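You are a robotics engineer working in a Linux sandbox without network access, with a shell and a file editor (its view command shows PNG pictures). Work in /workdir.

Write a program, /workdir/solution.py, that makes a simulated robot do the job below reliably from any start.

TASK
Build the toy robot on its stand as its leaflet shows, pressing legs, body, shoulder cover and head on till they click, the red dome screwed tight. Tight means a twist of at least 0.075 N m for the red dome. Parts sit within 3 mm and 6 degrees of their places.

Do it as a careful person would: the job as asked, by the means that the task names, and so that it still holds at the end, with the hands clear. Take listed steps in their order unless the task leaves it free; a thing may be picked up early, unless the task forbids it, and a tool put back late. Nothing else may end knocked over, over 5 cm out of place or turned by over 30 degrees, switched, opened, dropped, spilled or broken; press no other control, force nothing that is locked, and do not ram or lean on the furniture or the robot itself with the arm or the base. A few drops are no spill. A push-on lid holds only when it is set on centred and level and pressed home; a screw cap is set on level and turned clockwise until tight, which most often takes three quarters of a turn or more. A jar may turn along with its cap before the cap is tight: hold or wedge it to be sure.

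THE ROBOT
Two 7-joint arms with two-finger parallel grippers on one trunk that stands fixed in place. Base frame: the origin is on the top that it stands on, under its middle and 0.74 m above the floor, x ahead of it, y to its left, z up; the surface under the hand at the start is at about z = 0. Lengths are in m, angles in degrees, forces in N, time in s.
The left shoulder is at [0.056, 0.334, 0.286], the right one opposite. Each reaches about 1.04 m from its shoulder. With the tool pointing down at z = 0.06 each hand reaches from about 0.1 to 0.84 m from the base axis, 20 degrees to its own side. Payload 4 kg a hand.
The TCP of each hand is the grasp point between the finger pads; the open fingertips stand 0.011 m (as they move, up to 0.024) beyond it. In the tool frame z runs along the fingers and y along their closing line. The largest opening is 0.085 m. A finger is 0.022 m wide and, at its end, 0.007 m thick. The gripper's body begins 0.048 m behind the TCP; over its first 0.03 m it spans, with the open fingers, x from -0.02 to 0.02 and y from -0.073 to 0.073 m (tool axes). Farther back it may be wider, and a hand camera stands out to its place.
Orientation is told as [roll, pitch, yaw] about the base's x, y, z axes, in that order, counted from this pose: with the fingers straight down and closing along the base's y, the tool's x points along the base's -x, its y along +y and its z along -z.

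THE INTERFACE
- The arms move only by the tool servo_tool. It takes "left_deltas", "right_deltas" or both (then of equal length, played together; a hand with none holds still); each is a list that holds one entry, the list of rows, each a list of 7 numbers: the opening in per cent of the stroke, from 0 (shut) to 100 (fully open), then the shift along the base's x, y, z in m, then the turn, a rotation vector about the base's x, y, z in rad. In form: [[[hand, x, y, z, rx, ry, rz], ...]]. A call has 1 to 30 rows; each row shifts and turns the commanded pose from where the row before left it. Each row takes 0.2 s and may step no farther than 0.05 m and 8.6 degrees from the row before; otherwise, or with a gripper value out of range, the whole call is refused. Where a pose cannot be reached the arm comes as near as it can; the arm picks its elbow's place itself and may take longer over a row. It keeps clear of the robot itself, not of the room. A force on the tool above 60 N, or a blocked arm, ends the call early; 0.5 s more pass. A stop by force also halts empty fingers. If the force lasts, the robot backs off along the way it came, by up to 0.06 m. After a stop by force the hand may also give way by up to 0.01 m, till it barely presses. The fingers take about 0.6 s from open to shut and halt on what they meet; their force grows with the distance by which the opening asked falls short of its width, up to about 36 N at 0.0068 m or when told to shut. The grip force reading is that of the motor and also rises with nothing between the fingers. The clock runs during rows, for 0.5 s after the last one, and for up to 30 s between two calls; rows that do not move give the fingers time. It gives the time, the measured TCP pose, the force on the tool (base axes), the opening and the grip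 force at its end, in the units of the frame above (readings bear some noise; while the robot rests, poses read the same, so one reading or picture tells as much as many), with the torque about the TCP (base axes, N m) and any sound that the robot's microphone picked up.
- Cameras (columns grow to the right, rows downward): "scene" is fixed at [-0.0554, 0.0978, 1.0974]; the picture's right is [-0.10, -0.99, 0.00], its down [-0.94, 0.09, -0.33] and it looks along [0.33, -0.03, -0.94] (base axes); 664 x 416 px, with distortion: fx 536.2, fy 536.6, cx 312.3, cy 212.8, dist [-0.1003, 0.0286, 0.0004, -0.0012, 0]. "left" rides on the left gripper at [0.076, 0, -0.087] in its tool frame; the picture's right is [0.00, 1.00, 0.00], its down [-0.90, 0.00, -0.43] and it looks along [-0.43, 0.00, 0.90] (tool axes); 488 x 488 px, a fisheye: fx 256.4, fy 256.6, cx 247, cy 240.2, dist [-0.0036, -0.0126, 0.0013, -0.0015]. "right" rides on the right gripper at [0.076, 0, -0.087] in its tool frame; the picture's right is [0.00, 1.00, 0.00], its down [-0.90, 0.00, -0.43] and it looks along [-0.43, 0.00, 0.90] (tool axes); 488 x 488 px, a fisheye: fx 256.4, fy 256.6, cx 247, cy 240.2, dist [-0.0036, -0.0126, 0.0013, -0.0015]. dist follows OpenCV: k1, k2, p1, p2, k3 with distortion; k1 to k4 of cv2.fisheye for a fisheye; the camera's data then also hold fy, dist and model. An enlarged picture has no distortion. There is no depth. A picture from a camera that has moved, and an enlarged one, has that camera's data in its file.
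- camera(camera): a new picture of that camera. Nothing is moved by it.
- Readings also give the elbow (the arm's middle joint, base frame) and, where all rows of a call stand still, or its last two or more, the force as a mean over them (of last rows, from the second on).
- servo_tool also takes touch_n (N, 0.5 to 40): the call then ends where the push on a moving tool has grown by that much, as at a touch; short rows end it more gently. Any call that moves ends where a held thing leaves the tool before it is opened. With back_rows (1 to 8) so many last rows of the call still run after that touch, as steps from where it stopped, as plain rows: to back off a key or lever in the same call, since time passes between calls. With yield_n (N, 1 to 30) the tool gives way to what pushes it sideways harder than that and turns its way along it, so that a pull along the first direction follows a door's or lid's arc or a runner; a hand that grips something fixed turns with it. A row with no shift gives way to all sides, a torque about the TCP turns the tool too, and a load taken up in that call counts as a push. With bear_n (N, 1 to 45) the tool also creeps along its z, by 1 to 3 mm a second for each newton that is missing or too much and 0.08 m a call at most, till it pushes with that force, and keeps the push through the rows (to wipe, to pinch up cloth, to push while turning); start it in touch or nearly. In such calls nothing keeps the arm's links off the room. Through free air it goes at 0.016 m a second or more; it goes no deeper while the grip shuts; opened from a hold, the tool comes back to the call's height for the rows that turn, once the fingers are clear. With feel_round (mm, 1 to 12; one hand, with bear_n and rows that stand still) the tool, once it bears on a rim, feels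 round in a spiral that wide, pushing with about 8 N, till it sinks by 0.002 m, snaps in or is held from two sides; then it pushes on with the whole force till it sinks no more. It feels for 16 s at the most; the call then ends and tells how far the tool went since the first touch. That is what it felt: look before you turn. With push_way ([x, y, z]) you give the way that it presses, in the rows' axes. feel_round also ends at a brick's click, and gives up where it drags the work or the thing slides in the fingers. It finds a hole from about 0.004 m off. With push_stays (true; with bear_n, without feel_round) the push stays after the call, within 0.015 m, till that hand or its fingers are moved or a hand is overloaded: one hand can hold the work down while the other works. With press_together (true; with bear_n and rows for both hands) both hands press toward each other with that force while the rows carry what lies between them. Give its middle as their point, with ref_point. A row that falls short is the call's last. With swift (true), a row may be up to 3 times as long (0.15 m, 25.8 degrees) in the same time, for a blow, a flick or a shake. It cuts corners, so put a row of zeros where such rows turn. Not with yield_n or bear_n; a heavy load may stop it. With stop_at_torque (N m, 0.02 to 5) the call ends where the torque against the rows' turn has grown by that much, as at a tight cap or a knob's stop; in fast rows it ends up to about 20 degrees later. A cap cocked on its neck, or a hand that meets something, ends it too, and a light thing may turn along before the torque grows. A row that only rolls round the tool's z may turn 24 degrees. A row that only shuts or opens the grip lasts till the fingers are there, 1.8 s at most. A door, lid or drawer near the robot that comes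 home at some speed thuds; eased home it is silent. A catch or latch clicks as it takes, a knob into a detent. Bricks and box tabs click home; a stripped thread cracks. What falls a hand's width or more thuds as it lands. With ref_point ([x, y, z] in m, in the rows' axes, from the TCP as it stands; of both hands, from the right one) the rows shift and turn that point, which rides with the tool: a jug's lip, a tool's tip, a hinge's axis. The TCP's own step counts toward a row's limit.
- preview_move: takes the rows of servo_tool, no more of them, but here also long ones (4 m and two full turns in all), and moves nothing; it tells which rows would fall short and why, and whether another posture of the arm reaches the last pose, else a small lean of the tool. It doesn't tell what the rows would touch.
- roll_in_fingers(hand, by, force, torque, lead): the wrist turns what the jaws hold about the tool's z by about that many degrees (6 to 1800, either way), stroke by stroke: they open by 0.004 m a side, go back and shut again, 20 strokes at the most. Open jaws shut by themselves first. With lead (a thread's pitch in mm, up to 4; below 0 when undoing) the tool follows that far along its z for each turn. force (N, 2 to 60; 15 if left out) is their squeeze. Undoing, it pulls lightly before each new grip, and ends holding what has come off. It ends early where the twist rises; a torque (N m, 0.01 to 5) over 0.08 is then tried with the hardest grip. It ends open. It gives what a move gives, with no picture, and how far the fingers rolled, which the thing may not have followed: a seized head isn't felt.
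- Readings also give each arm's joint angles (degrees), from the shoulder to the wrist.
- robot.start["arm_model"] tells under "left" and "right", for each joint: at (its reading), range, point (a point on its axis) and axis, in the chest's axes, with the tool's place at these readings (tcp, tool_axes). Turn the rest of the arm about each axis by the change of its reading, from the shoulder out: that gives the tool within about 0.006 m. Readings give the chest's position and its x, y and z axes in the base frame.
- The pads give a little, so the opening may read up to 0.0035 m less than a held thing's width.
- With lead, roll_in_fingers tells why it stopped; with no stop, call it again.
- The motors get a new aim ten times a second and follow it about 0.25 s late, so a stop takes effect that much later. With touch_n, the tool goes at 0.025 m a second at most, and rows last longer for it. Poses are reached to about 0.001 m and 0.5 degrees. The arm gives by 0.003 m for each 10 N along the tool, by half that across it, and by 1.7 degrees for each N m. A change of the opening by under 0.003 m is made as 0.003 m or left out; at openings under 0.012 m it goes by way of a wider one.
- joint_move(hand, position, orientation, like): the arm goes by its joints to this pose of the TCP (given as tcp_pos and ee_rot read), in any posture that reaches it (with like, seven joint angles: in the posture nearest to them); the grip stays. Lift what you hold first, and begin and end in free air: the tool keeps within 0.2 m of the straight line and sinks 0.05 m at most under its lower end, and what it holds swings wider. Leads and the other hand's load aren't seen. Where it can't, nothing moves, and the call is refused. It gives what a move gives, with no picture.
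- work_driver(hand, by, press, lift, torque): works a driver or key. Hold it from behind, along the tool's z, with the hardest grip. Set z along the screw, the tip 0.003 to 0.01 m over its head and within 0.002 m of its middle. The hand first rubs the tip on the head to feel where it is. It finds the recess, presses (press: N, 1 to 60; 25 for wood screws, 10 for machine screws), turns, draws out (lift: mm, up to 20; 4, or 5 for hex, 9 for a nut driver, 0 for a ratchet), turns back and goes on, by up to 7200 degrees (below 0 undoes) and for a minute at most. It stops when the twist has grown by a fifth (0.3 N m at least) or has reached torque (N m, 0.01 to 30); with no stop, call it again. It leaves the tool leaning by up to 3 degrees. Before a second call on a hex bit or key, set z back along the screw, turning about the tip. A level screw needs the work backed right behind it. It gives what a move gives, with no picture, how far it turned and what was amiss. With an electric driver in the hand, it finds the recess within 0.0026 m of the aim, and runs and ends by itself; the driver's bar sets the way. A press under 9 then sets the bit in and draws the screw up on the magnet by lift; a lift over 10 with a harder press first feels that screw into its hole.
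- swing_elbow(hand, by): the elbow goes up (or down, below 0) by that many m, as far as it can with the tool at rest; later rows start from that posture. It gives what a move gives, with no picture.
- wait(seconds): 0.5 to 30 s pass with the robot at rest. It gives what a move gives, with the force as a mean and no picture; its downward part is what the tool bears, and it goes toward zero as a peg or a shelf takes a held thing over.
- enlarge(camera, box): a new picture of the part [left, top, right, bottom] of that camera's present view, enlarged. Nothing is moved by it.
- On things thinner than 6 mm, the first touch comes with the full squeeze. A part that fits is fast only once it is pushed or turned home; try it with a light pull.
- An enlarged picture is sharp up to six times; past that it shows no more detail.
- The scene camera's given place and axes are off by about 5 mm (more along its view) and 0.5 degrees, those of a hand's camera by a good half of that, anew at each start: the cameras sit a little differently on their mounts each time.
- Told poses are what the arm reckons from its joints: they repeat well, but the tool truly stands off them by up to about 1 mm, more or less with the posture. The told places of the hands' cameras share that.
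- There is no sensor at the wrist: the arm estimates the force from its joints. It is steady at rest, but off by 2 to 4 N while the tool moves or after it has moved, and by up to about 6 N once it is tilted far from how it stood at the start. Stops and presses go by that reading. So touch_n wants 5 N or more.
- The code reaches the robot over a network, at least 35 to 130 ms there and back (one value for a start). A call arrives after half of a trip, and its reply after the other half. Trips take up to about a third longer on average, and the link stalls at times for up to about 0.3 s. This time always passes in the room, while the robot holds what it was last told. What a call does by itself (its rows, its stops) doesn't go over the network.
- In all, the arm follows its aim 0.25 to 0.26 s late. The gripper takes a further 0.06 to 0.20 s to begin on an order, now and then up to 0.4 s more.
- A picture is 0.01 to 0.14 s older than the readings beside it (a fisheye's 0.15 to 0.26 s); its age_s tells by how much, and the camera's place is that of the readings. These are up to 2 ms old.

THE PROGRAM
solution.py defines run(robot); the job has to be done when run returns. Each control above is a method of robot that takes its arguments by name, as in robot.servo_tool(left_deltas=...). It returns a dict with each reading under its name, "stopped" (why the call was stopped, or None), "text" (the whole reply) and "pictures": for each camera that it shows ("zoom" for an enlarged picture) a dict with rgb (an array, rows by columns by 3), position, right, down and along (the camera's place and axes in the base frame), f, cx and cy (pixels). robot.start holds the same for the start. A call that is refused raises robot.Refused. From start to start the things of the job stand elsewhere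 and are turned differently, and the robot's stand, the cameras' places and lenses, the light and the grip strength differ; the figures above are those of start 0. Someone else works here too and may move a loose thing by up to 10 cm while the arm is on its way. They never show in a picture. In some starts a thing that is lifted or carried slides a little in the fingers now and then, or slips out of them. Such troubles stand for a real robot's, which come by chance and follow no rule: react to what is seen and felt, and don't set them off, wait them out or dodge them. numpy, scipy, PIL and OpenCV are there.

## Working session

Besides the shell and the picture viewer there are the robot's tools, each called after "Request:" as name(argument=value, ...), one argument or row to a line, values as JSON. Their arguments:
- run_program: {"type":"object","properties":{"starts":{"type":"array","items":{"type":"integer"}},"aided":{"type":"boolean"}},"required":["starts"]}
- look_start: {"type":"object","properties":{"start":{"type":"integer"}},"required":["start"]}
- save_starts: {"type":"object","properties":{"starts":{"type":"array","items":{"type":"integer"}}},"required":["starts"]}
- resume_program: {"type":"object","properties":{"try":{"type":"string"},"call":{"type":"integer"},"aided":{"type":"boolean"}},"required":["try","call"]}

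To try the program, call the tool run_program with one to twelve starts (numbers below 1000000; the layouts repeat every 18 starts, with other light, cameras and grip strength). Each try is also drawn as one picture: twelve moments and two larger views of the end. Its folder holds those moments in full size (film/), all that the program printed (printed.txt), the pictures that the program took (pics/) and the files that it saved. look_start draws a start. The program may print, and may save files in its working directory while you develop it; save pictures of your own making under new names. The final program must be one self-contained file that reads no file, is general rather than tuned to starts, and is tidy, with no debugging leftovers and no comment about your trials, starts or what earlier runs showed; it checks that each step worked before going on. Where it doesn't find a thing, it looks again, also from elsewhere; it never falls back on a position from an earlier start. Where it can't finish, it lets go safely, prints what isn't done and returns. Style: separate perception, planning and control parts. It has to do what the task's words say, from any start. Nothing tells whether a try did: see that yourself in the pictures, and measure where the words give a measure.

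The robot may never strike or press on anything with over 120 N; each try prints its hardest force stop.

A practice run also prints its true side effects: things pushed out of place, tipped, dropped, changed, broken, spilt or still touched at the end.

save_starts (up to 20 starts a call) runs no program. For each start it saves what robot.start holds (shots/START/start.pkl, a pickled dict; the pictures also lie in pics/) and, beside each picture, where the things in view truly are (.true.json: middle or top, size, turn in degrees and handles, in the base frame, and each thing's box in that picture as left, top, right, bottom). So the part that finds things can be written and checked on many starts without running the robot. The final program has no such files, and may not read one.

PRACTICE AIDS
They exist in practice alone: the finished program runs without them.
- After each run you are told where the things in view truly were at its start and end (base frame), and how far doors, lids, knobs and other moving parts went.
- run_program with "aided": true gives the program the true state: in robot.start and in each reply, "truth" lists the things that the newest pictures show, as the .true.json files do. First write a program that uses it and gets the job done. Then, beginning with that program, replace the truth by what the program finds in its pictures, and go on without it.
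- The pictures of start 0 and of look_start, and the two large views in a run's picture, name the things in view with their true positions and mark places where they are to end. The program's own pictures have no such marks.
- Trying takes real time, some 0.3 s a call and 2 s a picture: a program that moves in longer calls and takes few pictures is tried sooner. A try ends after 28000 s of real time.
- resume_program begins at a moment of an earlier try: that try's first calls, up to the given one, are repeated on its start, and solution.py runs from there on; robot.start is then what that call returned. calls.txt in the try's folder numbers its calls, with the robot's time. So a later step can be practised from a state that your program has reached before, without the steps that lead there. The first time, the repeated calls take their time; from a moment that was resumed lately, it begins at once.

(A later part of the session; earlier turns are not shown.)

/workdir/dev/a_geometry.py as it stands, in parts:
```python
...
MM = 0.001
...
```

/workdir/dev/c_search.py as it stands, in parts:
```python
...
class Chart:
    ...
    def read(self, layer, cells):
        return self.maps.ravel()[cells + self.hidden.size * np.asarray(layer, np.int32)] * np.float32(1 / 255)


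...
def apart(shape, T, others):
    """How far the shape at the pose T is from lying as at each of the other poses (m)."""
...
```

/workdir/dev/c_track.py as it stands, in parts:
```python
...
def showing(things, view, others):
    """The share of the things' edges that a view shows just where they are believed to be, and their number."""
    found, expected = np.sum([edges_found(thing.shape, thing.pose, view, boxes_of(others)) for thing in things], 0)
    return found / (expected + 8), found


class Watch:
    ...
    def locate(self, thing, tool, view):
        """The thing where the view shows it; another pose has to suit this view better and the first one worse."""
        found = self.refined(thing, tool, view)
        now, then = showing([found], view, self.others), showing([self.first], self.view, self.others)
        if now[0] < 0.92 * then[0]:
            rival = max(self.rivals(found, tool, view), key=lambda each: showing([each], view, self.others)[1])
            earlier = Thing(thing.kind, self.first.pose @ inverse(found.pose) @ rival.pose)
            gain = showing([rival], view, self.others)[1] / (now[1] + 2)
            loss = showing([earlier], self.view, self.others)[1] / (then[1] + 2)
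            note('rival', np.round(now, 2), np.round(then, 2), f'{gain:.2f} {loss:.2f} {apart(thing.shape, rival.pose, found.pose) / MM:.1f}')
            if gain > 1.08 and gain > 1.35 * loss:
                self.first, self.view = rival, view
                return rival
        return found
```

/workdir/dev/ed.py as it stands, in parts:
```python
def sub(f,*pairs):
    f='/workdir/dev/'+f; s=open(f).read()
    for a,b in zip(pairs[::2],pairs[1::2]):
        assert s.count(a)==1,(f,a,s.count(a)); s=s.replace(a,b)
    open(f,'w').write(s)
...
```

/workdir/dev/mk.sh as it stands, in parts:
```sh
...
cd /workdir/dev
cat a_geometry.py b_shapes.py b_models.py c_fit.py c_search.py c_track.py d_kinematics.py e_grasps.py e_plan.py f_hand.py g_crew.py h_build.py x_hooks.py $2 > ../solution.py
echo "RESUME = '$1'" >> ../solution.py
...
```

```bash
cd /workdir/dev; cat e_plan.py
```

```text
# ======================================================================================================================
# Planning: how a part gets from where it lies to its seat
# ======================================================================================================================

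ROOM = Boxes.join([TABLE, WALL_AND_SHELF, SIDE_WALL, MAST])
PARKING = {'left': np.radians([-70, 21, 0, 81, 0, 78, -90]), 'right': np.radians([-42, 8, 0, 108, 0, 64, 48])}
VIEWING = (turn(EZ, np.arange(0.0, 360, 30))[:, None] @ turn(EX, np.array([0.0, -20, 20]))[:, None, None]
           @ turn(EY, np.array([0.0, -20, 20, -40]))[:, None, None, None]).reshape(-1, 3, 3) @ TOOL_DOWN
UNSEEN_HEIGHTS = ((0.0, 0.11), (0.49, 0.2), (0.54, 0.3))
STANDOFF, HOVER, REGRASP, DEAD_END = 0.07, 0.04, 2.2, 100.0


class Bench:
    """What stands on the table, and the corners of the part of it that has been looked over."""

    def __init__(self):
        self.things, self.clutter = [], NOTHING
        self.low = self.high = np.zeros(2)

    def of_kind(self, kind):
        return [thing for thing in self.things if thing.kind == kind]

    def others(self, *without):
        return [thing for thing in self.things if thing not in without]

    def obstacles(self, *without):
        sides = [(-1.5, self.low[1] - 0.06), (self.high[1] + 0.06, 1.5)] if self.of_kind('leaflet') else [(-1.5, 1.5)]
        unseen = Boxes.spanning(*[(x, 0.7, *side, 0.0, z) for side in sides for x, z in UNSEEN_HEIGHTS])
        return Boxes.join([ROOM, unseen, self.clutter, boxes_of(self.others(*without))])

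    def free_spots(self, part, count=24):
        """The level spots with the most room for a part."""
        spots = lattice((0.12, self.low[1] + 0.05), (0.46, self.high[1] - 0.05), 0.015).reshape(-1, 3)
        ring = 0.5 * part.shape.size * turn(EZ, np.arange(0.0, 360, 45)) @ EX
        heights = top_heights(spots[:, None] + ring, plates_of(self.things))
        spots = (spots + heights[:, :1] * EZ)[np.ptp(heights, axis=1) < MM]
        room = Boxes.join([solids_of(self.others(part)), self.clutter]).distances(spots + 0.015 * EZ).min(1)
        worth = np.where(room > 0.5 * part.shape.size + 0.004, np.minimum(room, 0.08), -np.inf)
        worth, kept = worth - 0.03 * np.linalg.norm(spots - part.middle, axis=1), []
        while len(kept) < count and np.isfinite(worth).any():
            kept.append(spots[worth.argmax()])
            worth[np.linalg.norm(spots - kept[-1], axis=1) < 0.04] = -np.inf
        return np.reshape(kept, (-1, 3))


class Seat:
    """A place for a part on its hosts; a part that sits on two lies in line with them."""

    def __init__(self, joint, place, hosts):
        self.joint, self.place, self.hosts = joint, place, hosts

    @property
    def mouths(self):
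        return np.array([carry(host.pose @ self.place, [self.joint.mouth])[0] for host in self.hosts])

    @property
    def pose(self):
        """The level pose straight under the mouths, which is the one to aim at even if the hosts lean."""
        mouths, across = self.mouths, (self.hosts[0].pose @ self.place)[:3, 0]
        if len(mouths) > 1:
            across = (mouths[1] - mouths[0]) * np.sign((mouths[1] - mouths[0]) @ across)
        R = turn(EZ, heading(across))
        return pose(R, mouths.mean(0) - R @ self.joint.mouth)

    def holds(self, part):
        return apart(part.shape, part.pose, self.pose) < 0.0035

    def taken(self, kind, bench, *without):
        """Whether a part of this kind sits there."""
        peg = carry(self.pose, [self.joint.peg])[0]
        return any(np.linalg.norm((carry(thing.pose, [self.joint.peg])[0] - peg)[:2]) < 0.006
                   for thing in bench.of_kind(kind) if thing not in without)


def seats_on(kind, joint, hosts):
    groups = [hosts] if kind == 'hip' else [[host] for host in hosts]
    return [Seat(joint, place, group) for group in groups for place in joint.places]


@functools.cache
def jaw_boxes(width):
    """The room that the fingers take as they close on a thing of this width."""
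    wide = finger_boxes(width + PLAY)
    return Boxes.join([finger_boxes(width)[:2], wide[:4], wide[4:].grown(1.5 * MM)])


def penalty(gaps, least, ample):
    return np.where(gaps < least, np.inf, ramp(gaps, ample, least))


def hand_costs(tools, widths, obstacles, strict=1.0):
    """What it costs to have the hand at each tool pose, for its tilt and for tight room."""
    tilts, widths = slant(-tools[..., :3, 2]), np.broadcast_to(widths, tools.shape[:-2])
    costs = np.where((tilts < 95) & (tools[..., 2, 3] > 0), (tilts / 55) ** 2, np.inf)
    for width in np.unique(widths):
        chosen = np.isfinite(costs) & (widths == width)
        costs[chosen] += penalty(jaw_boxes(width).at(tools[chosen]).gap(obstacles, 0.005), 0.0015 * strict, 0.005)
    chosen = np.isfinite(costs)
    costs[chosen] += penalty(PALM.at(tools[chosen]).gap(obstacles, 0.016), 0.002 + 0.004 * strict, 0.016)
    return costs


class Arm:
    """One arm as the planner sees it, with the other one parked."""

    def __init__(self, side, chains):
        other = next(name for name in chains if name != side)
        self.side, self.chain = side, chains[side]
        self.partner = chains[other].boxes(PARKING[other])

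    def postures(self, tools, obstacles):
        """The postures that reach the tool poses with the arm clear: the index of the pose, the posture, its cost."""
        index, q, awkward = self.chain.postures(tools)
        costs = 1.5 * awkward + penalty(self.chain.room(q, Boxes.join([obstacles, self.partner])), 0.008, 0.03)
        costs += penalty(PALM.at(tools).gap(Boxes.join([self.partner, self.chain.column.grown(0.015)])), 0.005, 0.02)[index]
        keep = costs < 3.0
        return index[keep], q[keep], costs[keep]

    def costs(self, tools):
        index, _, costs = self.postures(tools, ROOM)
        least = np.full(len(tools), np.inf)
        np.minimum.at(least, index, costs)
        return least

    def viewpoint(self, thing, bearing, distance, obstacles, others, near):
        """The cost and the posture for a good look down at a thing from about this bearing."""
        swing, steep, farther = (v.ravel() for v in np.meshgrid([0, -25, 25, -50, 50], [36, 24, 48, 10], [1, 1.3, 1.7]))
        sights = -turn(EZ, 1.0 * bearing + swing) @ turn(EY, 1.0 * steep) @ EZ
        eyes = thing.middle - sights * distance * farther[:, None]
        probes = thing.middle + 0.6 * (thing.hull - thing.middle)
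        hidden = np.array([others.hide(probes[probes[:, 2] >= thing.middle[2]], eye).mean() for eye in eyes])
        seen = sights @ (VIEWING @ CAMERA_AXES)
        x, y = np.moveaxis(seen[..., :2] / np.maximum(seen[..., 2:], 0.01), -1, 0)
        costs = (np.abs(swing) / 30 + np.abs(steep - 36) / 18 + 2 * (farther - 1) + 4 * hidden
                 + slant(-VIEWING[:, None, :, 2]) / 50 + np.where((np.abs(x) < 0.3) & (-0.5 < y) & (y < 0.22), 0, np.inf))
        order = np.argsort(costs, axis=None)[:np.isfinite(costs).sum()]
        for batch in np.array_split(order, len(order) // 120):
            turned, eye = np.unravel_index(batch, costs.shape)
            tools = pose(VIEWING[turned], eyes[eye] - VIEWING[turned] @ CAMERA_PLACE)
            clear = hand_boxes(STROKE).at(tools).gap(Boxes.join([obstacles, self.partner]), 0.03) > 0.022
            index, postures, awkward = self.postures(tools[clear], obstacles)
            totals = costs.ravel()[batch[clear][index]] + awkward + 0.25 * np.abs(postures - near).max(1)
            if (awkward < 1.2).any():
                return totals.min(), postures[totals.argmin()]
        return np.inf, None

    def entrance(self, tool, shifts, hand, obstacles, near):
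        """The posture at the first shift of the tool pose, if the hand can go straight from that to each shift."""
        ways = [shifted(tool, np.linspace(0, 1, 8)[1:, None] * shift) for shift in shifts]
        if hand.at(np.concatenate(ways)).gap(Boxes.join([obstacles, self.partner, self.chain.column]), 0.002).min() < 0.0:
            return None
        _, postures, costs = self.postures(tool[None], obstacles)
        for q in postures[np.argsort(costs + 0.08 * np.abs(postures - near).sum(1))][:4]:
            paths = [self.chain.follow(q, way) for way in ways]
            if all(path is not None and self.chain.room(path, obstacles).min() > 0.005 for path in paths):
                return paths[0][-1]
        return None


class Berth:
    """A pose in which a part is taken or left; `costs` rates it by arm, drop, likeness, grasp and half turn."""

    def __init__(self, shape, T, obstacles, arms, seat=None):
        self.shape, self.seat, self.onward, self.lies = shape, seat, DEAD_END, shape.likenesses()
        self.drops = np.linspace(0, seat.joint.drop, 1 + int(seat.joint.drop / 0.0066)) if seat else np.zeros(1)
        self.poses = shifted(T @ self.lies, self.drops[:, None, None] * EZ)
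        grasps = grasps_of(shape)
        tools = self.poses[:, :, None, None] @ (grasps.tools[:, None] @ HALF_TURN)
        costs = hand_costs(tools, grasps.widths[:, None], obstacles)
        costs += self.surcharges(grasps.tools, grasps.centres, grasps.spreads)[..., None]
        widths = np.broadcast_to(grasps.widths[:, None], costs.shape)
        for rise in (0.015, 0.035, 0.06) if arms[0] else ():
            free = np.isfinite(costs)
            costs[free] += np.where(hand_costs(shifted(tools[free], rise * EZ), widths[free], obstacles, 0.0) < np.inf, 0, np.inf)
        self.costs = np.array([costs + self.arm_costs(arm, tools, costs, grasps.groups) if arm else costs + 0.3
                               for arm in arms])

    def surcharges(self, holds, centres, spreads):
        """What a drop costs, and a hold that a push into the seat would twist; the dome is held from straight above."""
        poses = self.poses[:, :, None]
        if self.seat is None:
            return np.zeros(poses.shape[:2] + spreads.shape)
        R = poses[..., :3, :3]
        levers = (R @ centres[..., None] + poses[..., :3, 3:])[..., 0] - carry(self.seat.pose, [self.seat.joint.peg])
        twists = np.abs((np.cross(levers, EZ) * (R @ holds[:, :3, 1:2])[..., 0]).sum(-1))
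        costs = 0.3 * twists / spreads + 50 * self.drops[:, None, None]
        if self.shape is SHAPES['dome']:
            costs += np.where((slant(-holds[:, :3, 2]) < 6) & (np.linalg.norm(holds[:, :2, 3], axis=1) < 0.002), 0, np.inf)
        return costs

    @staticmethod
    def arm_costs(arm, tools, costs, groups):
        """The arm's costs, worked out once for all holds that turn the tool alike."""
        _, likeness, grasp, half = np.indices(costs.shape, sparse=True)
        keys = np.broadcast_to((likeness * (groups.max() + 1) + groups[grasp]) * 2 + half, costs.shape)
        order = np.argsort(costs, axis=None)[:np.isfinite(costs).sum()]
        used, first = np.unique(keys.ravel()[order], return_index=True)
        table = np.full(keys.max() + 1, np.inf)
        table[used] = arm.costs(tools.reshape(-1, 4, 4)[order[first]])
        return table[keys]

    @property
    def leaving(self):
        return self.costs.min((1, 2))

    @property
    def taking(self):
        return self.costs[:, 0].min(1) + grasps_of(self.shape).flaws[:, None]

    def strike(self, side, grasp, half, likeness=slice(None)):
        """Rules out a hold that has failed a closer check, and doubts those that turn the tool alike."""
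        groups, costs = grasps_of(self.shape).groups, self.costs[side % len(self.costs)]
        costs[:, likeness, groups == groups[grasp], half] += 0.7
        costs[:, likeness, grasp, half] = np.inf


def grounded(shape, T):
    """The pose in which the shape, turned as in T, touches the table at the origin."""
    corners = shape.hull @ T[:3, :3].T
    return pose(T[:3, :3], -corners.mean(0) * (1 - EZ) - corners[:, 2].min() * EZ)


class Placing(NamedTuple):
    """Where to leave a part: the seat if any, its pose in that, how far above it is let go, the posture over it."""
    seat: Seat
    lie: np.ndarray
    drop: float
    posture: np.ndarray = None

    @property
    def pose(self):
        return self.seat.pose @ self.lie if self.seat else self.lie


class Pick(NamedTuple):
    """How to take a part: its pose, the tool's pose in it, the posture from which the hand goes in, where it goes."""
    arm: Arm
    pose: np.ndarray
    grasp: int
    half: int
    hold: np.ndarray
    posture: np.ndarray
    placing: Placing = None


class Itinerary:
    """The cheapest ways of a part to one of the seats, by way of a holder or the table where it needs another grip."""

    def __init__(self, bench, arms, part, seats, regrasp, failed=()):
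        self.bench, self.arms, self.part, self.grasps = bench, arms, part, grasps_of(part.shape)
        self.obstacles, self.regrasp, self.checks, shape = bench.obstacles(part), regrasp, 250, part.shape
        self.failed = [(arms.index(pick.arm), pick.grasp, pick.half) for pick in failed]
        self.goals = [self.berth(seat.pose, seat) for seat in seats]
        holder = HOLDERS.get(part.kind)
        holders = seats_on(part.kind, holder, bench.of_kind(holder.host)) if holder else []
        self.stops = [self.berth(seat.pose, seat) for seat in holders
                      if not seat.taken(part.kind, bench, part) and self.fits(seat)]
        ups = (part.pose @ shape.likenesses())[:, 2, :3]
        self.stops += [Berth(shape, T, TABLE, [None]) for T, margin in shape.rests
                       if margin > (9 if (ups @ T[2, :3]).max() > 0.93 else 20 if shape.turns or T[2, 2] > 0.99 else 90)]
        self.last_resort = Berth(shape, grounded(shape, part.pose), TABLE, [None])
        self.rate()

    def berth(self, T, seat=None):
        """The berth at a pose, without the holds that have failed before."""
        berth = Berth(self.part.shape, T, self.obstacles, self.arms, seat)
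        for hold in self.failed:
            berth.strike(*hold)
        return berth

    def fits(self, seat):
        others = Boxes.join([boxes_of(self.bench.others(self.part, *seat.hosts)), self.bench.clutter])
        return self.part.shape.boxes.at(seat.pose).gap(others) > 0.002

    def rate(self):
        """Works out what remains to be paid after each stop, and with each arm, grasp and half turn."""
        berths, taking = self.goals + self.stops, [stop.taking for stop in self.stops]
        leaving = np.broadcast_arrays(*[berth.leaving for berth in berths], np.zeros((len(self.arms), 1, 1)))[:-1]
        onward = np.r_[np.zeros(len(self.goals)), np.full(len(self.stops), DEAD_END)]
        for _ in range(4):
            totals = leaving + onward[:, None, None, None]
            self.remaining, self.next = totals.min(0), totals.argmin(0)
            onward[len(self.goals):] = [min(self.regrasp + (each + self.remaining).min(), DEAD_END) for each in taking]
        for berth, value in zip(berths, onward):
            berth.onward = value

    def pick(self, T, postures, active, bound=DEAD_END):
        """The best way to take the part from a pose that has been checked all the way to a seat, or None."""
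        start, switching = self.berth(T), [arm.side != active for arm in self.arms]
        while self.checks > 0:
            totals = start.costs[:, 0] + (self.grasps.flaws[:, None] + self.remaining)[:, None]
            totals += 0.4 * np.reshape(switching, (-1, 1, 1, 1))
            if totals.min() > bound:
                break
            self.checks -= 1
            side, likeness, grasp, half = np.unravel_index(totals.argmin(), totals.shape)
            arm, T, hold = self.arms[side], start.poses[0, likeness], self.grasps.tools[grasp] @ HALF_TURN[half]
            tool, berth = T @ hold, (self.goals + self.stops)[self.next[side, grasp, half]]
            posture = arm.entrance(tool, [-STANDOFF * tool[:3, 2], STANDOFF * EZ], self.hand(grasp), self.obstacles,
                                   postures[arm.side])
            if posture is None:
                start.strike(side, grasp, half, likeness)
                continue
            pick = Pick(arm, T, grasp, half, hold, posture)
            placing = next(self.placings(pick, [berth], 1.0), None)
            if placing and self.leads_on(pick, placing, berth, postures):
                return pick._replace(placing=placing)
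            berth.strike(side, grasp, half)
            self.rate()
        return None

    def hand(self, grasp):
        return Boxes.join([jaw_boxes(self.grasps.widths[grasp]), PALM])

    def leads_on(self, pick, placing, berth, postures):
        """Whether the part can be carried to its placing and, if that is only a stop, be taken on from there."""
        arm, loaded = pick.arm, Boxes.join([self.hand(pick.grasp), self.part.shape.boxes.at(inverse(pick.hold))])
        router = Router(arm.chain, Boxes.join([self.obstacles, arm.partner]), loaded, [pick.posture, placing.posture])
        return router.route() and (berth in self.goals or self.pick(
            placing.pose, postures | {arm.side: placing.posture}, arm.side, berth.onward - self.regrasp + 2.0))

    def destination(self, pick, aside):
        """Where to bring the part as it is really held: as planned if that still goes; aside is on the table."""
        berths = [berth for berth in self.goals + self.stops if not (aside and berth.seat)]
        planned = None if aside else self.checked(pick, pick.placing, 0.0)
        return planned or next(itertools.chain(self.placings(pick, berths, 0.0),
                                               self.placings(pick, [self.last_resort], 0.0)), None)

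    def placings(self, pick, berths, strict):
        """The ways to leave the part in one of the berths, the best first."""
        grasps, grasp, hold, options = self.grasps, pick.grasp, pick.hold, []
        for berth in berths:
            costs = hand_costs(berth.poses @ hold, grasps.widths[grasp], self.obstacles if berth.seat else TABLE, strict)
            costs += berth.surcharges(hold[None], grasps.centres[[grasp]], grasps.spreads[[grasp]])[..., 0]
            if berth.seat:
                costs += pick.arm.costs((berth.poses @ hold).reshape(-1, 4, 4)).reshape(costs.shape)
            order = np.argsort(costs, axis=None)[:min(np.isfinite(costs).sum(), 4 if berth.seat else 1)]
            options += [(costs.flat[k] + berth.onward, berth, *np.unravel_index(k, costs.shape)) for k in order]
        for _, berth, drop, likeness in sorted(options, key=lambda option: option[0]):
            T = berth.poses[0, likeness]
            lies = [berth.lies[likeness]] if berth.seat else self.on_table(berth, T, pick.arm, grasp, hold, strict)
            yield from filter(None, (self.checked(pick, Placing(berth.seat, lie, berth.drops[drop]), strict)
                                     for lie in lies))

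    def checked(self, pick, placing, strict):
        """The placing with its posture if the hand can get in and out, else None."""
        tool, hand = shifted(placing.pose, placing.drop * EZ) @ pick.hold, self.hand(pick.grasp)
        rise = HOVER + (placing.seat.joint.entry - placing.drop if placing.seat else 0)
        posture = pick.arm.entrance(tool, [rise * EZ, -STANDOFF * tool[:3, 2]], hand.grown((strict - 1) * MM),
                                    self.obstacles, pick.posture)
        return None if posture is None else placing._replace(posture=posture)

    def on_table(self, berth, rest, arm, grasp, hold, strict):
        """Poses on free spots in which the part can be left so and then be taken with a better grip."""
        grasps = self.grasps
        moves = pose(turn(EZ, np.arange(0.0, 360, 30)), self.bench.free_spots(self.part)[:, None]).reshape(-1, 4, 4)
        costs = hand_costs(moves @ rest @ hold, grasps.widths[grasp], self.obstacles, strict)
        moves, costs = moves[np.argsort(costs)[:120]], np.sort(costs)[:120]
        costs += arm.costs(moves @ rest @ hold)
        totals = berth.costs[:, 0] + (grasps.flaws[:, None] + self.remaining)[:, None]
        ceiling, onward = totals.min() + 2.0, np.full(len(moves), np.inf if strict else DEAD_END)
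        for _ in range(6):
            side, likeness, then, half = best = np.unravel_index(totals.argmin(), totals.shape)
            if totals[best] < ceiling:
                tools = moves @ berth.poses[0, likeness] @ grasps.tools[then] @ HALF_TURN[half]
                onward = np.minimum(onward, hand_costs(tools, grasps.widths[then], self.obstacles)
                                    + self.arms[side].costs(tools) + totals[best] - berth.costs[0, 0][best[1:]])
            totals[side, :, grasps.groups == grasps.groups[then]] = np.inf
        order = np.argsort(costs + onward)[:4]
        return moves[order[np.isfinite(costs + onward)[order]]] @ rest


class Shove(NamedTuple):
    """A push with the shut fingers: the tool's pose behind the part, the way, the posture from which it goes in."""
    arm: Arm
    tool: np.ndarray
    way: np.ndarray
    posture: np.ndarray


def shove_for(bench, arms, part, postures):
    """A push that slides a hemmed-in part to where the fingers have room for it, or None."""
    shape, obstacles, hand = part.shape, bench.obstacles(part), hand_boxes(0.0)
    ways = np.concatenate([length * turn(EZ, np.arange(0.0, 360, 20)) @ EX for length in (0.02, 0.035, 0.05)])
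    tracks = shifted(part.pose, np.linspace(0, 1, 6)[:, None, None] * ways + 0.003 * EZ)
    gaps = shape.boxes.at(tracks).gap(obstacles, 0.001)
    ways = ways[gaps.min(0) > gaps[0] - 0.0015]
    costs = np.array([Berth(shape, shifted(part.pose, way), obstacles, [None]).taking.min() for way in ways])
    lowest = carry(pose(VIEWING), hand.corners())[..., 2].min(1)
    tips = np.c_[np.zeros((len(VIEWING), 2)), part.hull[:, 2].min() + 0.004 - lowest]
    tips[:, :2] = (carry(part.pose, [shape.weight])[0] - tip_reach(0.0) * VIEWING[:, :, 2])[:, :2]
    entering = Boxes.join(hand.at(pose(p=-back * EZ)) for back in (0.0, 0.02, 0.04))
    for way in ways[np.argsort(costs + 10 * np.linalg.norm(ways, axis=1))][:np.isfinite(costs).sum()]:
        tools = pose(VIEWING, tips - np.arange(0.01, 0.08, 0.002)[:, None, None] * unit(way))
        tools = tools[(entering.at(tools).gap(part.boxes, 0.004) > 0.003).argmax(0), np.arange(len(VIEWING))]
        way = way + 0.004 * unit(way)
        room = hand_costs(tools, 0.0, obstacles) + hand_costs(shifted(tools, way), 0.0, obstacles)
        for tool, arm in itertools.product(tools[np.argsort(room)][:min(np.isfinite(room).sum(), 6)], arms):
            posture = arm.entrance(tool, [-STANDOFF * tool[:3, 2], way], hand, obstacles, postures[arm.side])
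            if posture is not None:
                return Shove(arm, tool, way, posture)
    return None


class Doubt:
    """The odds of where a hole lies about the place where it is seen; they spread most along the line of sight."""

    SPOTS = lattice((-0.005, -0.005), (0.0051, 0.0051), 0.0002)

    def __init__(self):
        self.odds = self.missed = np.ones(self.SPOTS.shape[:2])

    def renew(self, sight):
        """Starts from a new look; what was felt before still counts, but less."""
        along = unit(sight * (1 - EZ))
        distances = np.hypot(self.SPOTS @ along / (1.1 * MM), self.SPOTS @ np.cross(EZ, along) / (0.6 * MM))
        self.odds, self.missed = (1 + distances ** 2 / 4) ** -3, self.missed ** 0.7

    def likeliest(self):
        return self.SPOTS.reshape(-1, 3)[cv2.GaussianBlur(self.odds * self.missed, (0, 0), 2.0).argmax()]

    def rule_out(self, spot):
        distances = np.linalg.norm((self.SPOTS - spot)[..., :2], axis=-1)
        self.missed = self.missed * (0.05 + 0.95 * ramp(distances, 0.35 * MM, 0.75 * MM))
```

```bash
cd /workdir/dev; cat b_models.py x_hooks.py; cat sm.sh seg.sh lg.sh dv.py ed.py
```

```text
def holder(x, y, size, top, hole=None, circular=False):
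    """A wooden holder on a board, with the hole in its top."""
    pieces = [block(around(x, size[0]), around(y, size[1]), (9, top), WOOD, 0.3)]
    return pieces + ([mark(EZ, around(x, hole[0]), around(y, hole[1]), (top, top), circular=circular)] if hole else [])


SIDES = (-1, 1)
SHAPES = {
    'stand': Shape(block(150, 110, (0, 18), DARK), *[mark(EZ, around(s * 25, 33.2), 57.2, (18, 18)) for s in SIDES],
                   mark(-EY, 80, (-55, -55), (3, 15), YELLOW), step=3.0),
    'foot': Shape(block(32, 56, (0, 9), RED, 0.8), block(32, (-8, 26), (9, 24), RED),
                  block(30, (-26, -9), (6, 15), RED, 2.5), mark(EZ, 13.2, around(8, 13.2), (24, 24))),
    'leg': Shape(block(21, 21, (11, 51), GREY, 1.5), block(12, 12, (0, 11), GREY, 1.0), post(10, (51, 62), GREY, 0.8),
                 *[block(22, 22, around(z, 2), DARK, 0.3) for z in (26, 31, 36)], turns=4),
    'hip': Shape(block(78, 34, (0, 18), RED, 0.8), block(30, 16, (18, 28), RED, 0.8),
                 *[mark(-EZ, around(s * 25, 11), 11, (0, 0), circular=True) for s in SIDES], turns=2),
    'body': Shape(block(70, 50, (0, 62), BLUE, 0.3), block(12, (-17.6, -10.4), (62, 70), BLUE, 0.8),
                  *[block((s * 35, s * 53), 22, (30, 50), BLUE) for s in SIDES],
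                  *[block((s * 22.5, s * 25.5), (-31, -25), (10, 38), BLUE, 0.3) for s in SIDES],
                  *[block((s * 18.5, s * 22.5), (-31, -29), (10, 38), BLUE, 0.3) for s in SIDES],
                  block(51, (-31, -25), (7, 10), BLUE, 0.3),
                  *[mark(EZ, around(s * 45.2, 8.8), 9.2, (50, 50)) for s in SIDES],
                  *[mark(EZ, around(s * 17.5, 15), around(7, 15), (62, 62), circular=True) for s in SIDES],
                  mark(-EZ, 31, 17, (0, 0)), step=2.5),
    'battery': Shape(post(14, (0, 36), GREEN), post(14, (36, 48.5), ANY), post(5.5, (48.5, 50), ANY), step=1.5,
                     turns=0),
    'panel': Shape(block(44, (-3, 0), (0, 50), YELLOW, 0.8), block(28, (-18, -3), (29, 49), DARK, 1.0)),
    'cover': Shape(block(70, 50, (0, 20), BLUE, 0.3), block(14, 14, (20, 42), GREY, 0.8),
                   mark(-EY, 40, (-25, -25), (5, 15), YELLOW), step=2.5),
    'arm': Shape(block(16, 16, (18, 72), GREY, 1.5), block((-10, 24), 21, (72, 90), RED, 2.5),
                 block(around(17, 8), 8, (58, 72), RED, 0.8), block(12, 24, (13.5, 18), RED, 1.0),
                 *[block(12, (s * 7.5, s * 12), (0, 13.5), RED, 1.0) for s in SIDES],
                 *[block(17, 17, around(z, 1.6), DARK, 0.3) for z in (41, 46)]),
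    'collar': Shape(post(36, (0, 10), YELLOW, 0.2), mark(EZ, 21, 21, (10, 10), circular=True),
                    mark(-EZ, 21, 21, (0, 0), circular=True), turns=0, reversible=True),
    'head': Shape(block(56, 42, (0, 40), GREY, 0.8), post(5, (40, 48.5), ANY, 0.8),
                  *[mark(EZ, around(s * 21.7, 6), 6, (40, 40), circular=True) for s in SIDES],
                  *[mark(-EY, around(s * 12, 12), (-21, -21), around(24.7, 12), YELLOW, True) for s in SIDES],
                  mark(-EY, 28, (-21, -21), (6.3, 13.4)), step=2.5),
    'dome': Shape(post(22, (0, 12.5), RED, 0.5), post(20.6, (2, 24.4), RED, 10.0), step=1.5, turns=0),
    'antenna': Shape(post(8, (12, 42), YELLOW), post(5, (0, 12), YELLOW), post(12, (42, 52), YELLOW, 3.5), step=1.5,
                     turns=0),
    'board': Shape(block(230, 260, (0, 9), WOOD, 0.3), step=4.0, turns=2),
    'slot board': Shape(block(230, 260, (0, 9), WOOD, 0.3), *holder(-75, 70, (18, 60), 26.5, (3.8, 45.4)),
                        *[p for y in (-100, -40) for p in holder(10, y, (28, 28), 23, (13.2, 13.2))],
                        *[p for y in (55, 105) for p in holder(-5, y, (26, 26), 26, (15.2, 15.2), True)], step=4.0),
    'post board': Shape(block(230, 260, (0, 9), WOOD, 0.3), *holder(85, 70, (18, 18), 23), *holder(50, 0, (18, 18), 23),
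                        *[p for x in (0, 80) for p in holder(x, -81.4, (21.6, 16), 89.4, (9, 9))], step=4.0),
    'leaflet': Shape(block(418, (0, 4), (0, 296), GREY, 0.3),
                     *[mark(-EY, around(x, 79), (0, 0), (6.3, 92)) for x in range(-160, 161, 80)], step=8.0),
}
# Things that stand level on the table: their pose when unturned, their usual turn and how far that may be off.
FURNISHINGS = {'board': (pose(), 0, 10), 'post board': None, 'slot board': None, 'stand': (pose(), 0, 180),
               'toy': (pose(), 0, 180), 'leaflet': (pose(turn(EX, -30.0), (0, 0, 0.007)), -90, 8)}
COUNTS = {'body': 1, 'cover': 1, 'hip': 1, 'foot': 2, 'panel': 1, 'collar': 1, 'antenna': 2, 'head': 1, 'arm': 2,
          'dome': 1, 'battery': 2, 'leg': 2}


class Joint(NamedTuple):
    """Where parts of a kind sit on their host, how deep they enter it, how far they may slide home by themselves,
    and which later part keeps them from coming off."""
    host: str
    places: list
    entry: float
    drop: float = 0.0
    clicks: bool = False
    peg: tuple = (0.0, 0.0, 0.0)
    keeper: str = None

    @property
    def mouth(self):
        return self.peg + self.entry * EZ


def at(x, y, z, degrees=0.0):
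    return pose(turn(EZ, degrees), MM * np.array([x, y, z]))


ARM_PEG = (17 * MM, 0.0, 58 * MM)
LEAFLET = {
    'foot': Joint('stand', [at(s * 25, 0, 12) for s in SIDES], 6 * MM, keeper='leg'),
    'leg': Joint('foot', [at(0, 8, 13)], 11 * MM, clicks=True),
    'hip': Joint('leg', [at(0, 0, 51)], 11 * MM, keeper='body'),
    'body': Joint('hip', [at(0, 0, 18)], 10 * MM, clicks=True),
    'battery': Joint('body', [at(s * 17.5, 7, 26) for s in SIDES], 36 * MM, 7 * MM, keeper='cover'),
    'panel': Joint('body', [at(0, -25.5, 10)], 28 * MM, 20 * MM, keeper='cover'),
    'cover': Joint('body', [at(0, 0, 62)], 8 * MM, clicks=True),
    'arm': Joint('body', [at(-62.2, 0, -22), at(62.2, 0, -22, 180.0)], 14 * MM, peg=ARM_PEG),
    'collar': Joint('cover', [at(0, 0, 20)], 22 * MM, 14 * MM, keeper='head'),
    'head': Joint('cover', [at(0, 0, 30)], 12 * MM, clicks=True),
    'dome': Joint('head', [at(0, 0, 40)], 8.5 * MM, keeper='dome'),
    'antenna': Joint('head', [at(s * 21.7, 0, 28) for s in SIDES], 12 * MM),
}
HOLDERS = {
    'arm': Joint('post board', [at(x, -81.4 - s * 17, 17.4, s * 90.0) for x in (0, 80) for s in SIDES], 14 * MM,
                 peg=ARM_PEG),
    'panel': Joint('slot board', [at(-75 + s * 1.5, 70, 10, -s * 90.0) for s in SIDES], 16.5 * MM, 8 * MM),
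}


# ---- development only
import pickle, time, os, traceback
np.set_printoptions(precision=2, suppress=True, linewidth=200)
cv2.setNumThreads(1)
DEV = dict(calls=0, n=0, t=0.0, truth=[])
LOG = open('log.txt', 'w')
def note(*a): print(f"[{DEV['calls']} {DEV['t']:.0f}s]", *a, flush=True, file=LOG)
_print = print
def print(*a, **k):
    _print(*a, **k)
    if 'file' not in k: note(*a)
_call = Hand.call
def counted(self, control, **a):
    def spy(**a):
        r = control(**a); DEV['calls'] += 1; DEV['t'] = r.get('t', DEV['t'])
        if r.get('truth'): DEV['truth'] = r['truth']
        if r.get('heard'): note('SOUND', r.get('heard'))
        if r.get('stopped') and ('touch_n' not in a or 'as much as was asked' not in r['stopped']): note('STOPPED', r['stopped'], r[self.side + '_width'])
        return r
    return _call(self, spy, **a)
Hand.call = counted
def raw(v): return dict(rgb=cv2.imencode('.png', v.rgb)[1], told=v.told, f=v.f, centre=v.centre, offset=v.mount.offset, cast=v.mount.cast, sag=v.sag, hand=(v.hand.frames, v.hand.halves))
def snap(tag, views, things, others=()):
    DEV['n'] += 1
    pickle.dump(dict(views=[raw(v) for v in views], things=[(t.kind, t.pose) for t in things], others=[(t.kind, t.pose) for t in others], truth=DEV['truth']), open(f"v{DEV['n']:03d}_{tag}.pkl", 'wb'))
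    return DEV['n']
def delta(a, b, axes=np.eye(3)):
    s = step_between(a.pose, b.pose, a.middle); return f'{s[:3] @ axes * 1000} {np.degrees(s[3:] @ axes)} share {b.share:.2f}'
def offtruth(t):
    c = [x for x in DEV['truth'] if t.kind in x['name']]
    if not c: return ''
    x = min(c, key=lambda x: np.linalg.norm(t.middle - x['centre'])); return f" truth-est {(np.array(x['centre']) - t.middle) * 1000} tilt {x['tilt']} yaw {x['yaw']}"
def hook(what, s, *a):
    b = s.bench
    if what == 'survey':
        note('survey', snap('survey', a[0] + a[1], b.things), ' '.join(f'{t.kind[:4]}:{t.share * 100:.0f}' for t in b.things), *[np.r_[h.mount.offset[:3, 3] * 1000, np.degrees(rotvec(h.mount.offset[:3, :3]))] for h in s.crew.hands.values()])
    elif what == 'leaflet':
        note('leaflet', snap('leaflet', a[0], b.of_kind('leaflet')), [(t.pose[:3, 3].round(3), t.share) for t in b.of_kind('leaflet')])
    elif what == 'step':
        note('=====', a[0], f'cpu {time.process_time():.0f}')
        pickle.dump(dict(things=[(t.kind, t.pose, t.share) for t in b.things], cloths=(b.clutter.frames, b.clutter.halves), low=b.low, high=b.high, active=s.crew.active, n=DEV['n'], calls=DEV['calls'], doubtful=s.doubtful,
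                         fitted={k: [b.things.index(t) for t in v] for k, v in s.fitted.items()}, hands={k: (h.mount.offset, h.mount.cast, h.opening, h.lens) for k, h in s.crew.hands.items()}), open(f"state_{DEV['calls']}.pkl", 'wb'))
    elif what in ('examine', 'take', 'host', 'seated', 'search', 'again'):
        part, found, views = a[:3]
        extra = f" {a[3].arm.side} tilt {slant(-(a[3].pose @ a[3].hold)[:3, 2]):.0f} w {a[4] * 1000:.0f}" if what == 'take' else ''
        note(what, part.kind, snap(what, views, [found], b.others(part)), len(views), delta(part, found) + offtruth(found) + extra)
    elif what == 'hold':
        hand, found, view = a
        note(what, found.kind, snap(what, [view], [found], b.others(hand.load)), delta(hand.load, found, hand.tool[:3, :3]) + offtruth(found))
    elif what == 'end':
        if not DEV['truth']: return
        h = s.crew.hands['left']; seen = list(DEV['truth']); h.call(h.robot.camera, camera='scene')
        seen = DEV['truth'] + [x for x in seen if not any(x['name'] == y['name'] and np.linalg.norm(np.subtract(x['centre'], y['centre'])) < 0.01 for y in DEV['truth'])]
        st = [x for x in seen if 'stand' in x['name']]
        if not st: return
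        S = pose(turn(EZ, st[0]['yaw']), np.r_[st[0]['centre'][:2], 0]); nom = {'stand': [S]}; out = []
        for k, j in LEAFLET.items():
            nom[k] = [T @ p for T in nom[j.host] for p in j.places]
            if k == 'hip': nom[k] = [pose(S[:3, :3], np.mean([T[:3, 3] for T in nom[k]], 0))]
            for x in seen:
                if k in x['name']:
                    e = min(((np.array(x['centre']) - carry(T, [SHAPES[k].middle])[0]) @ S[:3, :3] * 1000 for T in nom[k]), key=np.linalg.norm)
                    out.append(f"{k}({e[0]:.0f},{e[1]:.0f},{e[2]:.0f} t{x['tilt']}" + (f" y{(x['yaw'] - st[0]['yaw'] + 45) % 90 - 45:.0f})" if SHAPES[k].turns else ')'))
        print('END', f'cpu {time.process_time():.0f}', *out)
    elif what == 'placing':
        note(what, 'table' if a[1].seat is None else a[1].seat.joint.host, a[1].pose[:3, 3] * 1000, f'drop {a[1].drop * 1000:.0f} tilt {slant(-a[0].tool[:3, 2]):.0f}')
_init = Builder.__init__
def resumed(self, robot):
    if not RESUME: return _init(self, robot)
    s = pickle.load(open(RESUME, 'rb'))
    robot.start.setdefault('arm_model', pickle.load(open('/workdir/shots/0/start.pkl', 'rb'))['arm_model'])
    robot.start['pictures'] = {k: v[3] for k, v in s['hands'].items()}
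    _init(self, robot); b = self.bench
    b.things = [Thing(*x) for x in s['things']]; b.clutter = Boxes(*s['cloths']); b.low, b.high = s['low'], s['high']
    self.crew.active, DEV['n'], DEV['calls'] = s['active'], s['n'], s['calls']
    self.doubtful = s.get('doubtful', True)
    self.fitted = {k: [b.things[i] for i in v] for k, v in s['fitted'].items()}
    for k, h in self.crew.hands.items(): h.mount.offset, h.mount.cast, h.opening = s['hands'][k][:3]; h.mount.doubt = 0.0005
Builder.__init__ = resumed
#!/bin/bash
# sm.sh RUN : one line per handling
./lg.sh $1 | python3 -c "
import sys,re
out=''
for l in sys.stdin:
    m=re.match(r'\[(\d+) (\d+)s\] (.*)',l.strip())
    if not m: continue
    c,t,r=m.groups(); w=r.split(); sh=re.search(r'share (\S+)',r); sh=sh.group(1)[1:] if sh else ''
    if w[0]=='=====': out+=f'\n{c} {w[1]}:'
    elif w[0] in('examine','search','take','seated'): out+=' '+dict(examine='ex',search='SEARCH',take='tk',seated='ok')[w[0]]+sh
    elif w[0]=='hold':
        v=[float(x) for x in re.findall(r'-?\d+\.\d*',r)[:6]]
        if max(map(abs,v[:3]))>1.5 or max(map(abs,v[3:]))>3 or float('0'+sh)<0.35: out+=f' H({v[0]:.0f},{v[1]:.0f},{v[2]:.0f},r{v[4]:.0f}){sh}'
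    elif w[0]=='placing': out+=' >'+w[1]
    elif w[0]=='probe': out+='.'
    elif w[0] in('shoved','host') and w[-1] in ('moved',): out+='|'
    elif w[0]=='shoved': out+=' SHOVE'
    elif w[0]=='press': out+='p'
    elif w[0] in('SOUND',): out+=' '+w[1]
    elif w[0] in('STOPPED','Setback:','REFUSED','POSTURE','Given'): out+=' !'+(r[:60] if w[0] in('STOPPED','Setback:') else w[0])
print(out)"
seg () 
{ 
    ./lg.sh $1 | awk -v a=$2 -v b=$3 '{n=substr($1,2)+0; if(n>=a&&n<=b)print}' | cut -c1-150
}
seg "$@"
#!/bin/bash
# lg.sh RUN [from] [to]
d=$(ls -d /workdir/runs/*$1); f=$d/log.txt; [ -f $f ] || f=$d/printed.txt
sed 's/stopped in row [0-9]* ([a-z]* hand)://; s/truth-est/T/; s/  */ /g; s/\[ /[/g' $f | cut -c1-170 | sed -n "${2:-1},${3:-9999}p"
import os; os.environ['OMP_NUM_THREADS']=os.environ['OPENBLAS_NUM_THREADS']='1'
exec(open('/workdir/dev/devfit.py').read()); cv2.setNumThreads(1)
import glob
S0=pickle.load(open('/workdir/shots/0/start.pkl','rb'))
chains={s:Chain(S0['arm_model'][s],S0['chest position']) for s in ('left','right')}; arms=[Arm(s,chains) for s in chains]
def rundir(r): return sorted(glob.glob(f'/workdir/runs/*{r}'))[-1]
def state(r,n=None):
    fs=sorted(glob.glob(rundir(r)+'/state_*.pkl'),key=lambda f:int(f.split('_')[-1][:-4])); s=pickle.load(open(fs[n] if n is not None and n<20 else fs[-1] if n is None else rundir(r)+f'/state_{n}.pkl','rb'))
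    b=Bench(); b.things=[Thing(*x) for x in s['things']]; b.clutter=Boxes(*s['cloths']); b.low,b.high=s['low'],s['high']
    return b,{k:[b.things[i] for i in v] for k,v in s['fitted'].items()},s
def snapshot(r,n):
    d=pickle.load(open(glob.glob(rundir(r)+f'/v{n:03d}_*.pkl')[0],'rb')); vs=[]; ms={}
    for o in d['views']:
        m=ms.setdefault(o['offset'].tobytes(),Mount()); m.offset,m.cast,m.doubt=o['offset'],o['cast'],0.0005
        v=View(dict(rgb=cv2.imdecode(o['rgb'],1),right=o['told'][:3,0],down=o['told'][:3,1],along=o['told'][:3,2],position=o['told'][:3,3],f=o['f'],cx=o['centre'][0],cy=o['centre'][1]),m,Boxes(*o['hand'])); v.sag=o['sag']; vs.append(v)
    return vs,[Thing(*x) for x in d['things']],[Thing(*x) for x in d['others']],d['truth']
def showsnaps(r,ns,cols=4,size=400,overlay=True):
    ims=[]
    for n in ns:
        vs,ts,os_,_=snapshot(r,n)
        for v in vs: ims.append(label(cv2.resize(draw(v,[(t.shape,t.pose) for t in ts]*overlay,boxes_of(os_)),(size,size),interpolation=cv2.INTER_AREA),f'{n} {ts[0].kind if ts else ""}'))
    grid(ims,cols)
if __name__=='__main__' and len(sys.argv)>2 and sys.argv[0].endswith('dv.py'):
    showsnaps(sys.argv[1],[int(x) for x in sys.argv[2].split(',')],*[int(x) for x in sys.argv[3:]])
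def sub(f,*pairs):
    f='/workdir/dev/'+f; s=open(f).read()
    for a,b in zip(pairs[::2],pairs[1::2]):
        assert s.count(a)==1,(f,a,s.count(a)); s=s.replace(a,b)
    open(f,'w').write(s)
def between(f,a,b,new):
    f='/workdir/dev/'+f; s=open(f).read(); i=s.index(a); j=s.index(b,i) if b else len(s); open(f,'w').write(s[:i]+new+s[j:])
```

```bash
cd /workdir/dev; cat t_hold2.py; ls ../runs; sed -n 1,60p c_search.py
```

```text
exec(open('/workdir/dev/t_hold.py').read().split("if __na"+"me__")[0])
L=[]
def note(*a): L.append(a)
for run in sys.argv[1:]:
    tot=0; t0=time.time()
    for ns in series(rundir(run)):
        w=None
        for n in ns[:5]:
            (v,),(t,),others,truth=snapshot(run,n); tool=tool_of(v)
            if w is None: w=Watch(t,tool,v,others); hold=inverse(w.first.pose)@tool; continue
            t=Thing(t.kind,tool@inverse(hold)); L.clear(); f=w.locate(t,tool,v); hold=inverse(f.pose)@tool; tot+=len(L)
            if L and float(L[0][3].split()[0])>1.0: print(run[-6:],n,t.kind,*L[0][1:],'ADOPT' if w.view is v else '',terr(t,truth).round(0),terr(f,truth).round(0),flush=True)
    print(run,tot,time.time()-t0)
002_start16
003_start0
004_start0
005_start7
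006_start0
007_start10
007_start2
008_start0
008_start1
008_start2
008_start3
008_start4
008_start5
009_start24
009_start25
009_start26
009_start27
009_start28
009_start29
009_start30
009_start31
009_start32
009_start33
009_start34
009_start35
010_start0
011_start0
012_start0
013_start0
014_start0
015_start0
016_start0
017_start0
018_start0
019_start0
020_start0
021_start0
022_start0
023_start0
024_start0
025_start0
026_start1
026_start2
026_start3
026_start4
026_start5
026_start6
027_start2
028_start26
028_start32
029_start26


# ======================================================================================================================
# Perception: the search for a shape's pose
# ======================================================================================================================

CHART_F, BEARINGS, UNKNOWN = 360.0, 8, 0.3
SURE = {'battery': 0.38, 'antenna': 0.33, 'dome': 0.35, 'toy': 0.33}


def ramp(value, low, high):
    return np.clip((value - low) / (high - low), 0, 1)


def colour_maps(rgb):
    """For each colour, how well each pixel of a picture without colour cast agrees with it."""
    r, g, b = np.moveaxis(rgb, -1, 0)
    across, up = r - (g + b) / 2, 0.866 * (g - b)
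    hue, light = np.degrees(np.arctan2(up, across)), rgb.max(-1)
    strength = np.hypot(across, up) / (light + 20)

    def band(middle, width):
        return ramp(np.abs((hue - middle + 180) % 360 - 180), width + 8, width)

    plain = ramp(strength, 0.3, 0.15)
    dull = np.maximum(plain, 0.8 * band(110, 45) * ramp(light, 110, 70))
    yellow = np.maximum(band(50, 10) * ramp(strength, 0.35, 0.55),
                        0.7 * band(48, 8) * ramp(strength, 0.12, 0.2) * ramp(light, 160, 200))
    return np.array([band(0, 14) * ramp(strength, 0.12, 0.3), band(215, 25) * ramp(strength, 0.1, 0.25),
                     yellow, band(108, 50) * ramp(strength, 0.08, 0.2), dull,
                     dull * ramp(light, 150, 100), band(36, 10) * ramp(strength, 0.15, 0.28),
                     np.full(hue.shape, 0.7)], np.float32)


def disc(radius):
    return cv2.getStructuringElement(cv2.MORPH_ELLIPSE, (2 * int(radius) + 1,) * 2)


def cloth_map(colours, millimetre):
    """The red and yellow patches that are too broad for any part; a millimetre is so many pixels."""
    found = []
    for colour in (RED, YELLOW):
        mask = cv2.morphologyEx(np.uint8(colours[colour] > 0.72), cv2.MORPH_CLOSE, disc(4 * millimetre))
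        core = np.uint8(cv2.distanceTransform(mask, cv2.DIST_L2, 3) > 28 * millimetre)
        found.append(mask * (cv2.distanceTransform(1 - core, cv2.DIST_L2, 3) < 70 * millimetre))
        labels = cv2.connectedComponents(found[-1])[1]
        found[-1] = np.isin(labels, labels[core > 0])
    return np.any(found, 0)


class Chart:
    """A view at a coarse scale, as maps of colours and of the nearness to edges of each bearing."""

    def __init__(self, view):
        scale = CHART_F / view.f
        rgb = cv2.resize(view.rgb, None, fx=scale, fy=scale, interpolation=cv2.INTER_AREA).astype(np.float32)
        self.centre, self.size = np.float32((view.centre + 0.5) * scale - 0.5), np.array(rgb.shape[1::-1])
        tones = tones_of(rgb, 0.6)
        across, down = (cv2.Sobel(tones, -1, *order, scale=0.25) for order in ((1, 0), (0, 1)))
        steps = [np.linalg.norm(np.cos(a) * down - np.sin(a) * across, axis=2)
```

```bash
cd /workdir/dev; time python3 t_hold2.py 026_start6 029_start26 2>&1 | tail -40
```

```text
start6 85 panel [ 0.51 32.54] [ 0.69 43.31] 1.33 0.29 32.4 ADOPT [ 1.  1. -2.] [-5. -8. 21.]
start6 101 cover [ 0.64 89.36] [  0.74 102.63] 1.15 0.92 1.9  [ 0.  2. -1.] [-0.  1. -2.]
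start6 103 cover [ 0.66 93.05] [  0.74 102.63] 1.09 0.96 1.6  [ 0.  0. -2.] [-0.  0. -2.]
026_start6 3 5.891422271728516
tart26 104 cover [ 0.41 52.15] [  0.81 103.87] 1.73 0.30 4.5 ADOPT [-0.  1. -4.] [-0. -0. -1.]
tart26 144 arm [  0.63 112.06] [  0.69 123.35] 1.03 0.99 4.0  [-0.  0. -1.] [ 1. -1. -1.]
tart26 178 head [ 0.47 60.71] [ 0.62 80.21] 1.43 0.76 14.1 ADOPT [nan nan nan] [nan nan nan]
029_start26 7 3.9184319972991943
real	0m10.288s
user	0m9.769s
sys	0m0.492s
```

```bash
cd /workdir/dev; python3 - <<'E'
exec(open('ed.py').read())
sub('c_track.py', """{apart(thing.shape, rival.pose, found.pose) / MM:.1f}')""", """{apart(thing.shape, rival.pose, found.pose) / MM:.1f}', np.round(showing([rival], view, self.others), 2))""")
E
time python3 t_hold2.py 026_start6 029_start26 026_start1 026_start2 026_start3 026_start4 026_start5 027_start2 028_start26 028_start32 2>&1 | tail -40
```

```text
start6 85 panel [ 0.51 32.54] [ 0.69 43.31] 1.33 0.29 32.4 [ 0.67 46.04] ADOPT [ 1.  1. -2.] [-5. -8. 21.]
start6 101 cover [ 0.64 89.36] [  0.74 102.63] 1.15 0.92 1.9 [  0.75 105.01]  [ 0.  2. -1.] [-0.  1. -2.]
start6 103 cover [ 0.66 93.05] [  0.74 102.63] 1.09 0.96 1.6 [  0.74 103.2 ]  [ 0.  0. -2.] [-0.  0. -2.]
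026_start6 3 5.722674369812012
tart26 104 cover [ 0.41 52.15] [  0.81 103.87] 1.73 0.30 4.5 [ 0.76 93.59] ADOPT [-0.  1. -4.] [-0. -0. -1.]
tart26 144 arm [  0.63 112.06] [  0.69 123.35] 1.03 0.99 4.0 [  0.68 117.8 ]  [-0.  0. -1.] [ 1. -1. -1.]
tart26 178 head [ 0.47 60.71] [ 0.62 80.21] 1.43 0.76 14.1 [ 0.73 89.74] ADOPT [nan nan nan] [nan nan nan]
029_start26 7 3.815825939178467
start1 20 foot [  0.67 113.87] [  0.74 123.56] 1.02 0.95 1.6 [  0.7  118.64]  [ 1. -1. -0.] [ 1. -1. -0.]
start1 64 body [ 0.69 32.31] [ 0.75 36.75] 1.01 0.93 17.8 [ 0.56 34.64]  [-1.  0. -0.] [-0.  1.  0.]
start1 182 dome [ 0.56 29.78] [ 0.64 34.39] 1.19 1.04 5.9 [ 0.7  37.77]  [nan nan nan] [nan nan nan]
start1 184 dome [ 0.54 28.08] [ 0.64 34.39] 1.20 1.06 6.4 [ 0.69 35.95]  [nan nan nan] [nan nan nan]
026_start1 7 6.502728223800659
start2 42 leg [ 0.72 93.1 ] [  0.79 102.94] 1.08 0.95 1.5 [  0.73 102.56]  [ 1. -0. -1.] [ 1.  1. -1.]
start2 49 leg [ 0.48 29.51] [  0.72 100.28] 1.05 0.88 4.2 [ 0.5  33.07]  [-0. -1. -0.] [-0. -1. -1.]
start2 52 leg [ 0.6  47.62] [  0.72 100.28] 1.01 0.91 6.6 [ 0.65 50.22]  [ 1. -1. -1.] [ 0. -1. -1.]
start2 124 hip [  0.69 100.14] [  0.76 111.26] 1.02 0.97 1.3 [  0.72 104.08]  [-0. -0. -1.] [-0. -0. -2.]
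start2 267 arm [ 0.57 63.04] [ 0.62 55.34] 1.03 1.04 1.8 [ 0.57 67.08]  [ 0. -1. -0.] [ 1. -1. -0.]
start2 412 antenna [ 0.56 31.91] [ 0.66 41.82] 1.16 0.93 6.9 [ 0.6  39.46]  [-0. -2. -1.] [ 0. -1. -2.]
026_start2 9 7.862209320068359
start3 8 foot [ 0.62 78.8 ] [ 0.71 89.99] 1.02 0.97 0.8 [ 0.65 82.41]  [-1. -1. -1.] [-1. -1. -1.]
026_start3 1 0.6881537437438965
start4 164 dome [ 0.58 30.72] [ 0.65 35.26] 1.12 1.08 6.0 [ 0.69 36.73]  [nan nan nan] [nan nan nan]
start4 166 dome [ 0.56 29.83] [ 0.65 35.26] 1.06 1.06 3.6 [ 0.63 33.79]  [nan nan nan] [nan nan nan]
026_start4 9 6.082873344421387
start5 16 foot [ 0.66 88.85] [  0.76 103.15] 1.04 0.97 1.8 [ 0.71 94.65]  [-0. -0. -1.] [-0.  0. -1.]
start5 18 foot [ 0.62 82.76] [  0.76 103.15] 1.01 0.98 1.1 [ 0.63 85.93]  [-1. -1. -1.] [-1. -0. -1.]
026_start5 3 1.1587927341461182
027_start2 0 0.00036525726318359375
028_start26 2 2.2463486194610596
028_start32 2 2.448499917984009
real	0m36.983s
user	0m35.421s
sys	0m1.465s
```

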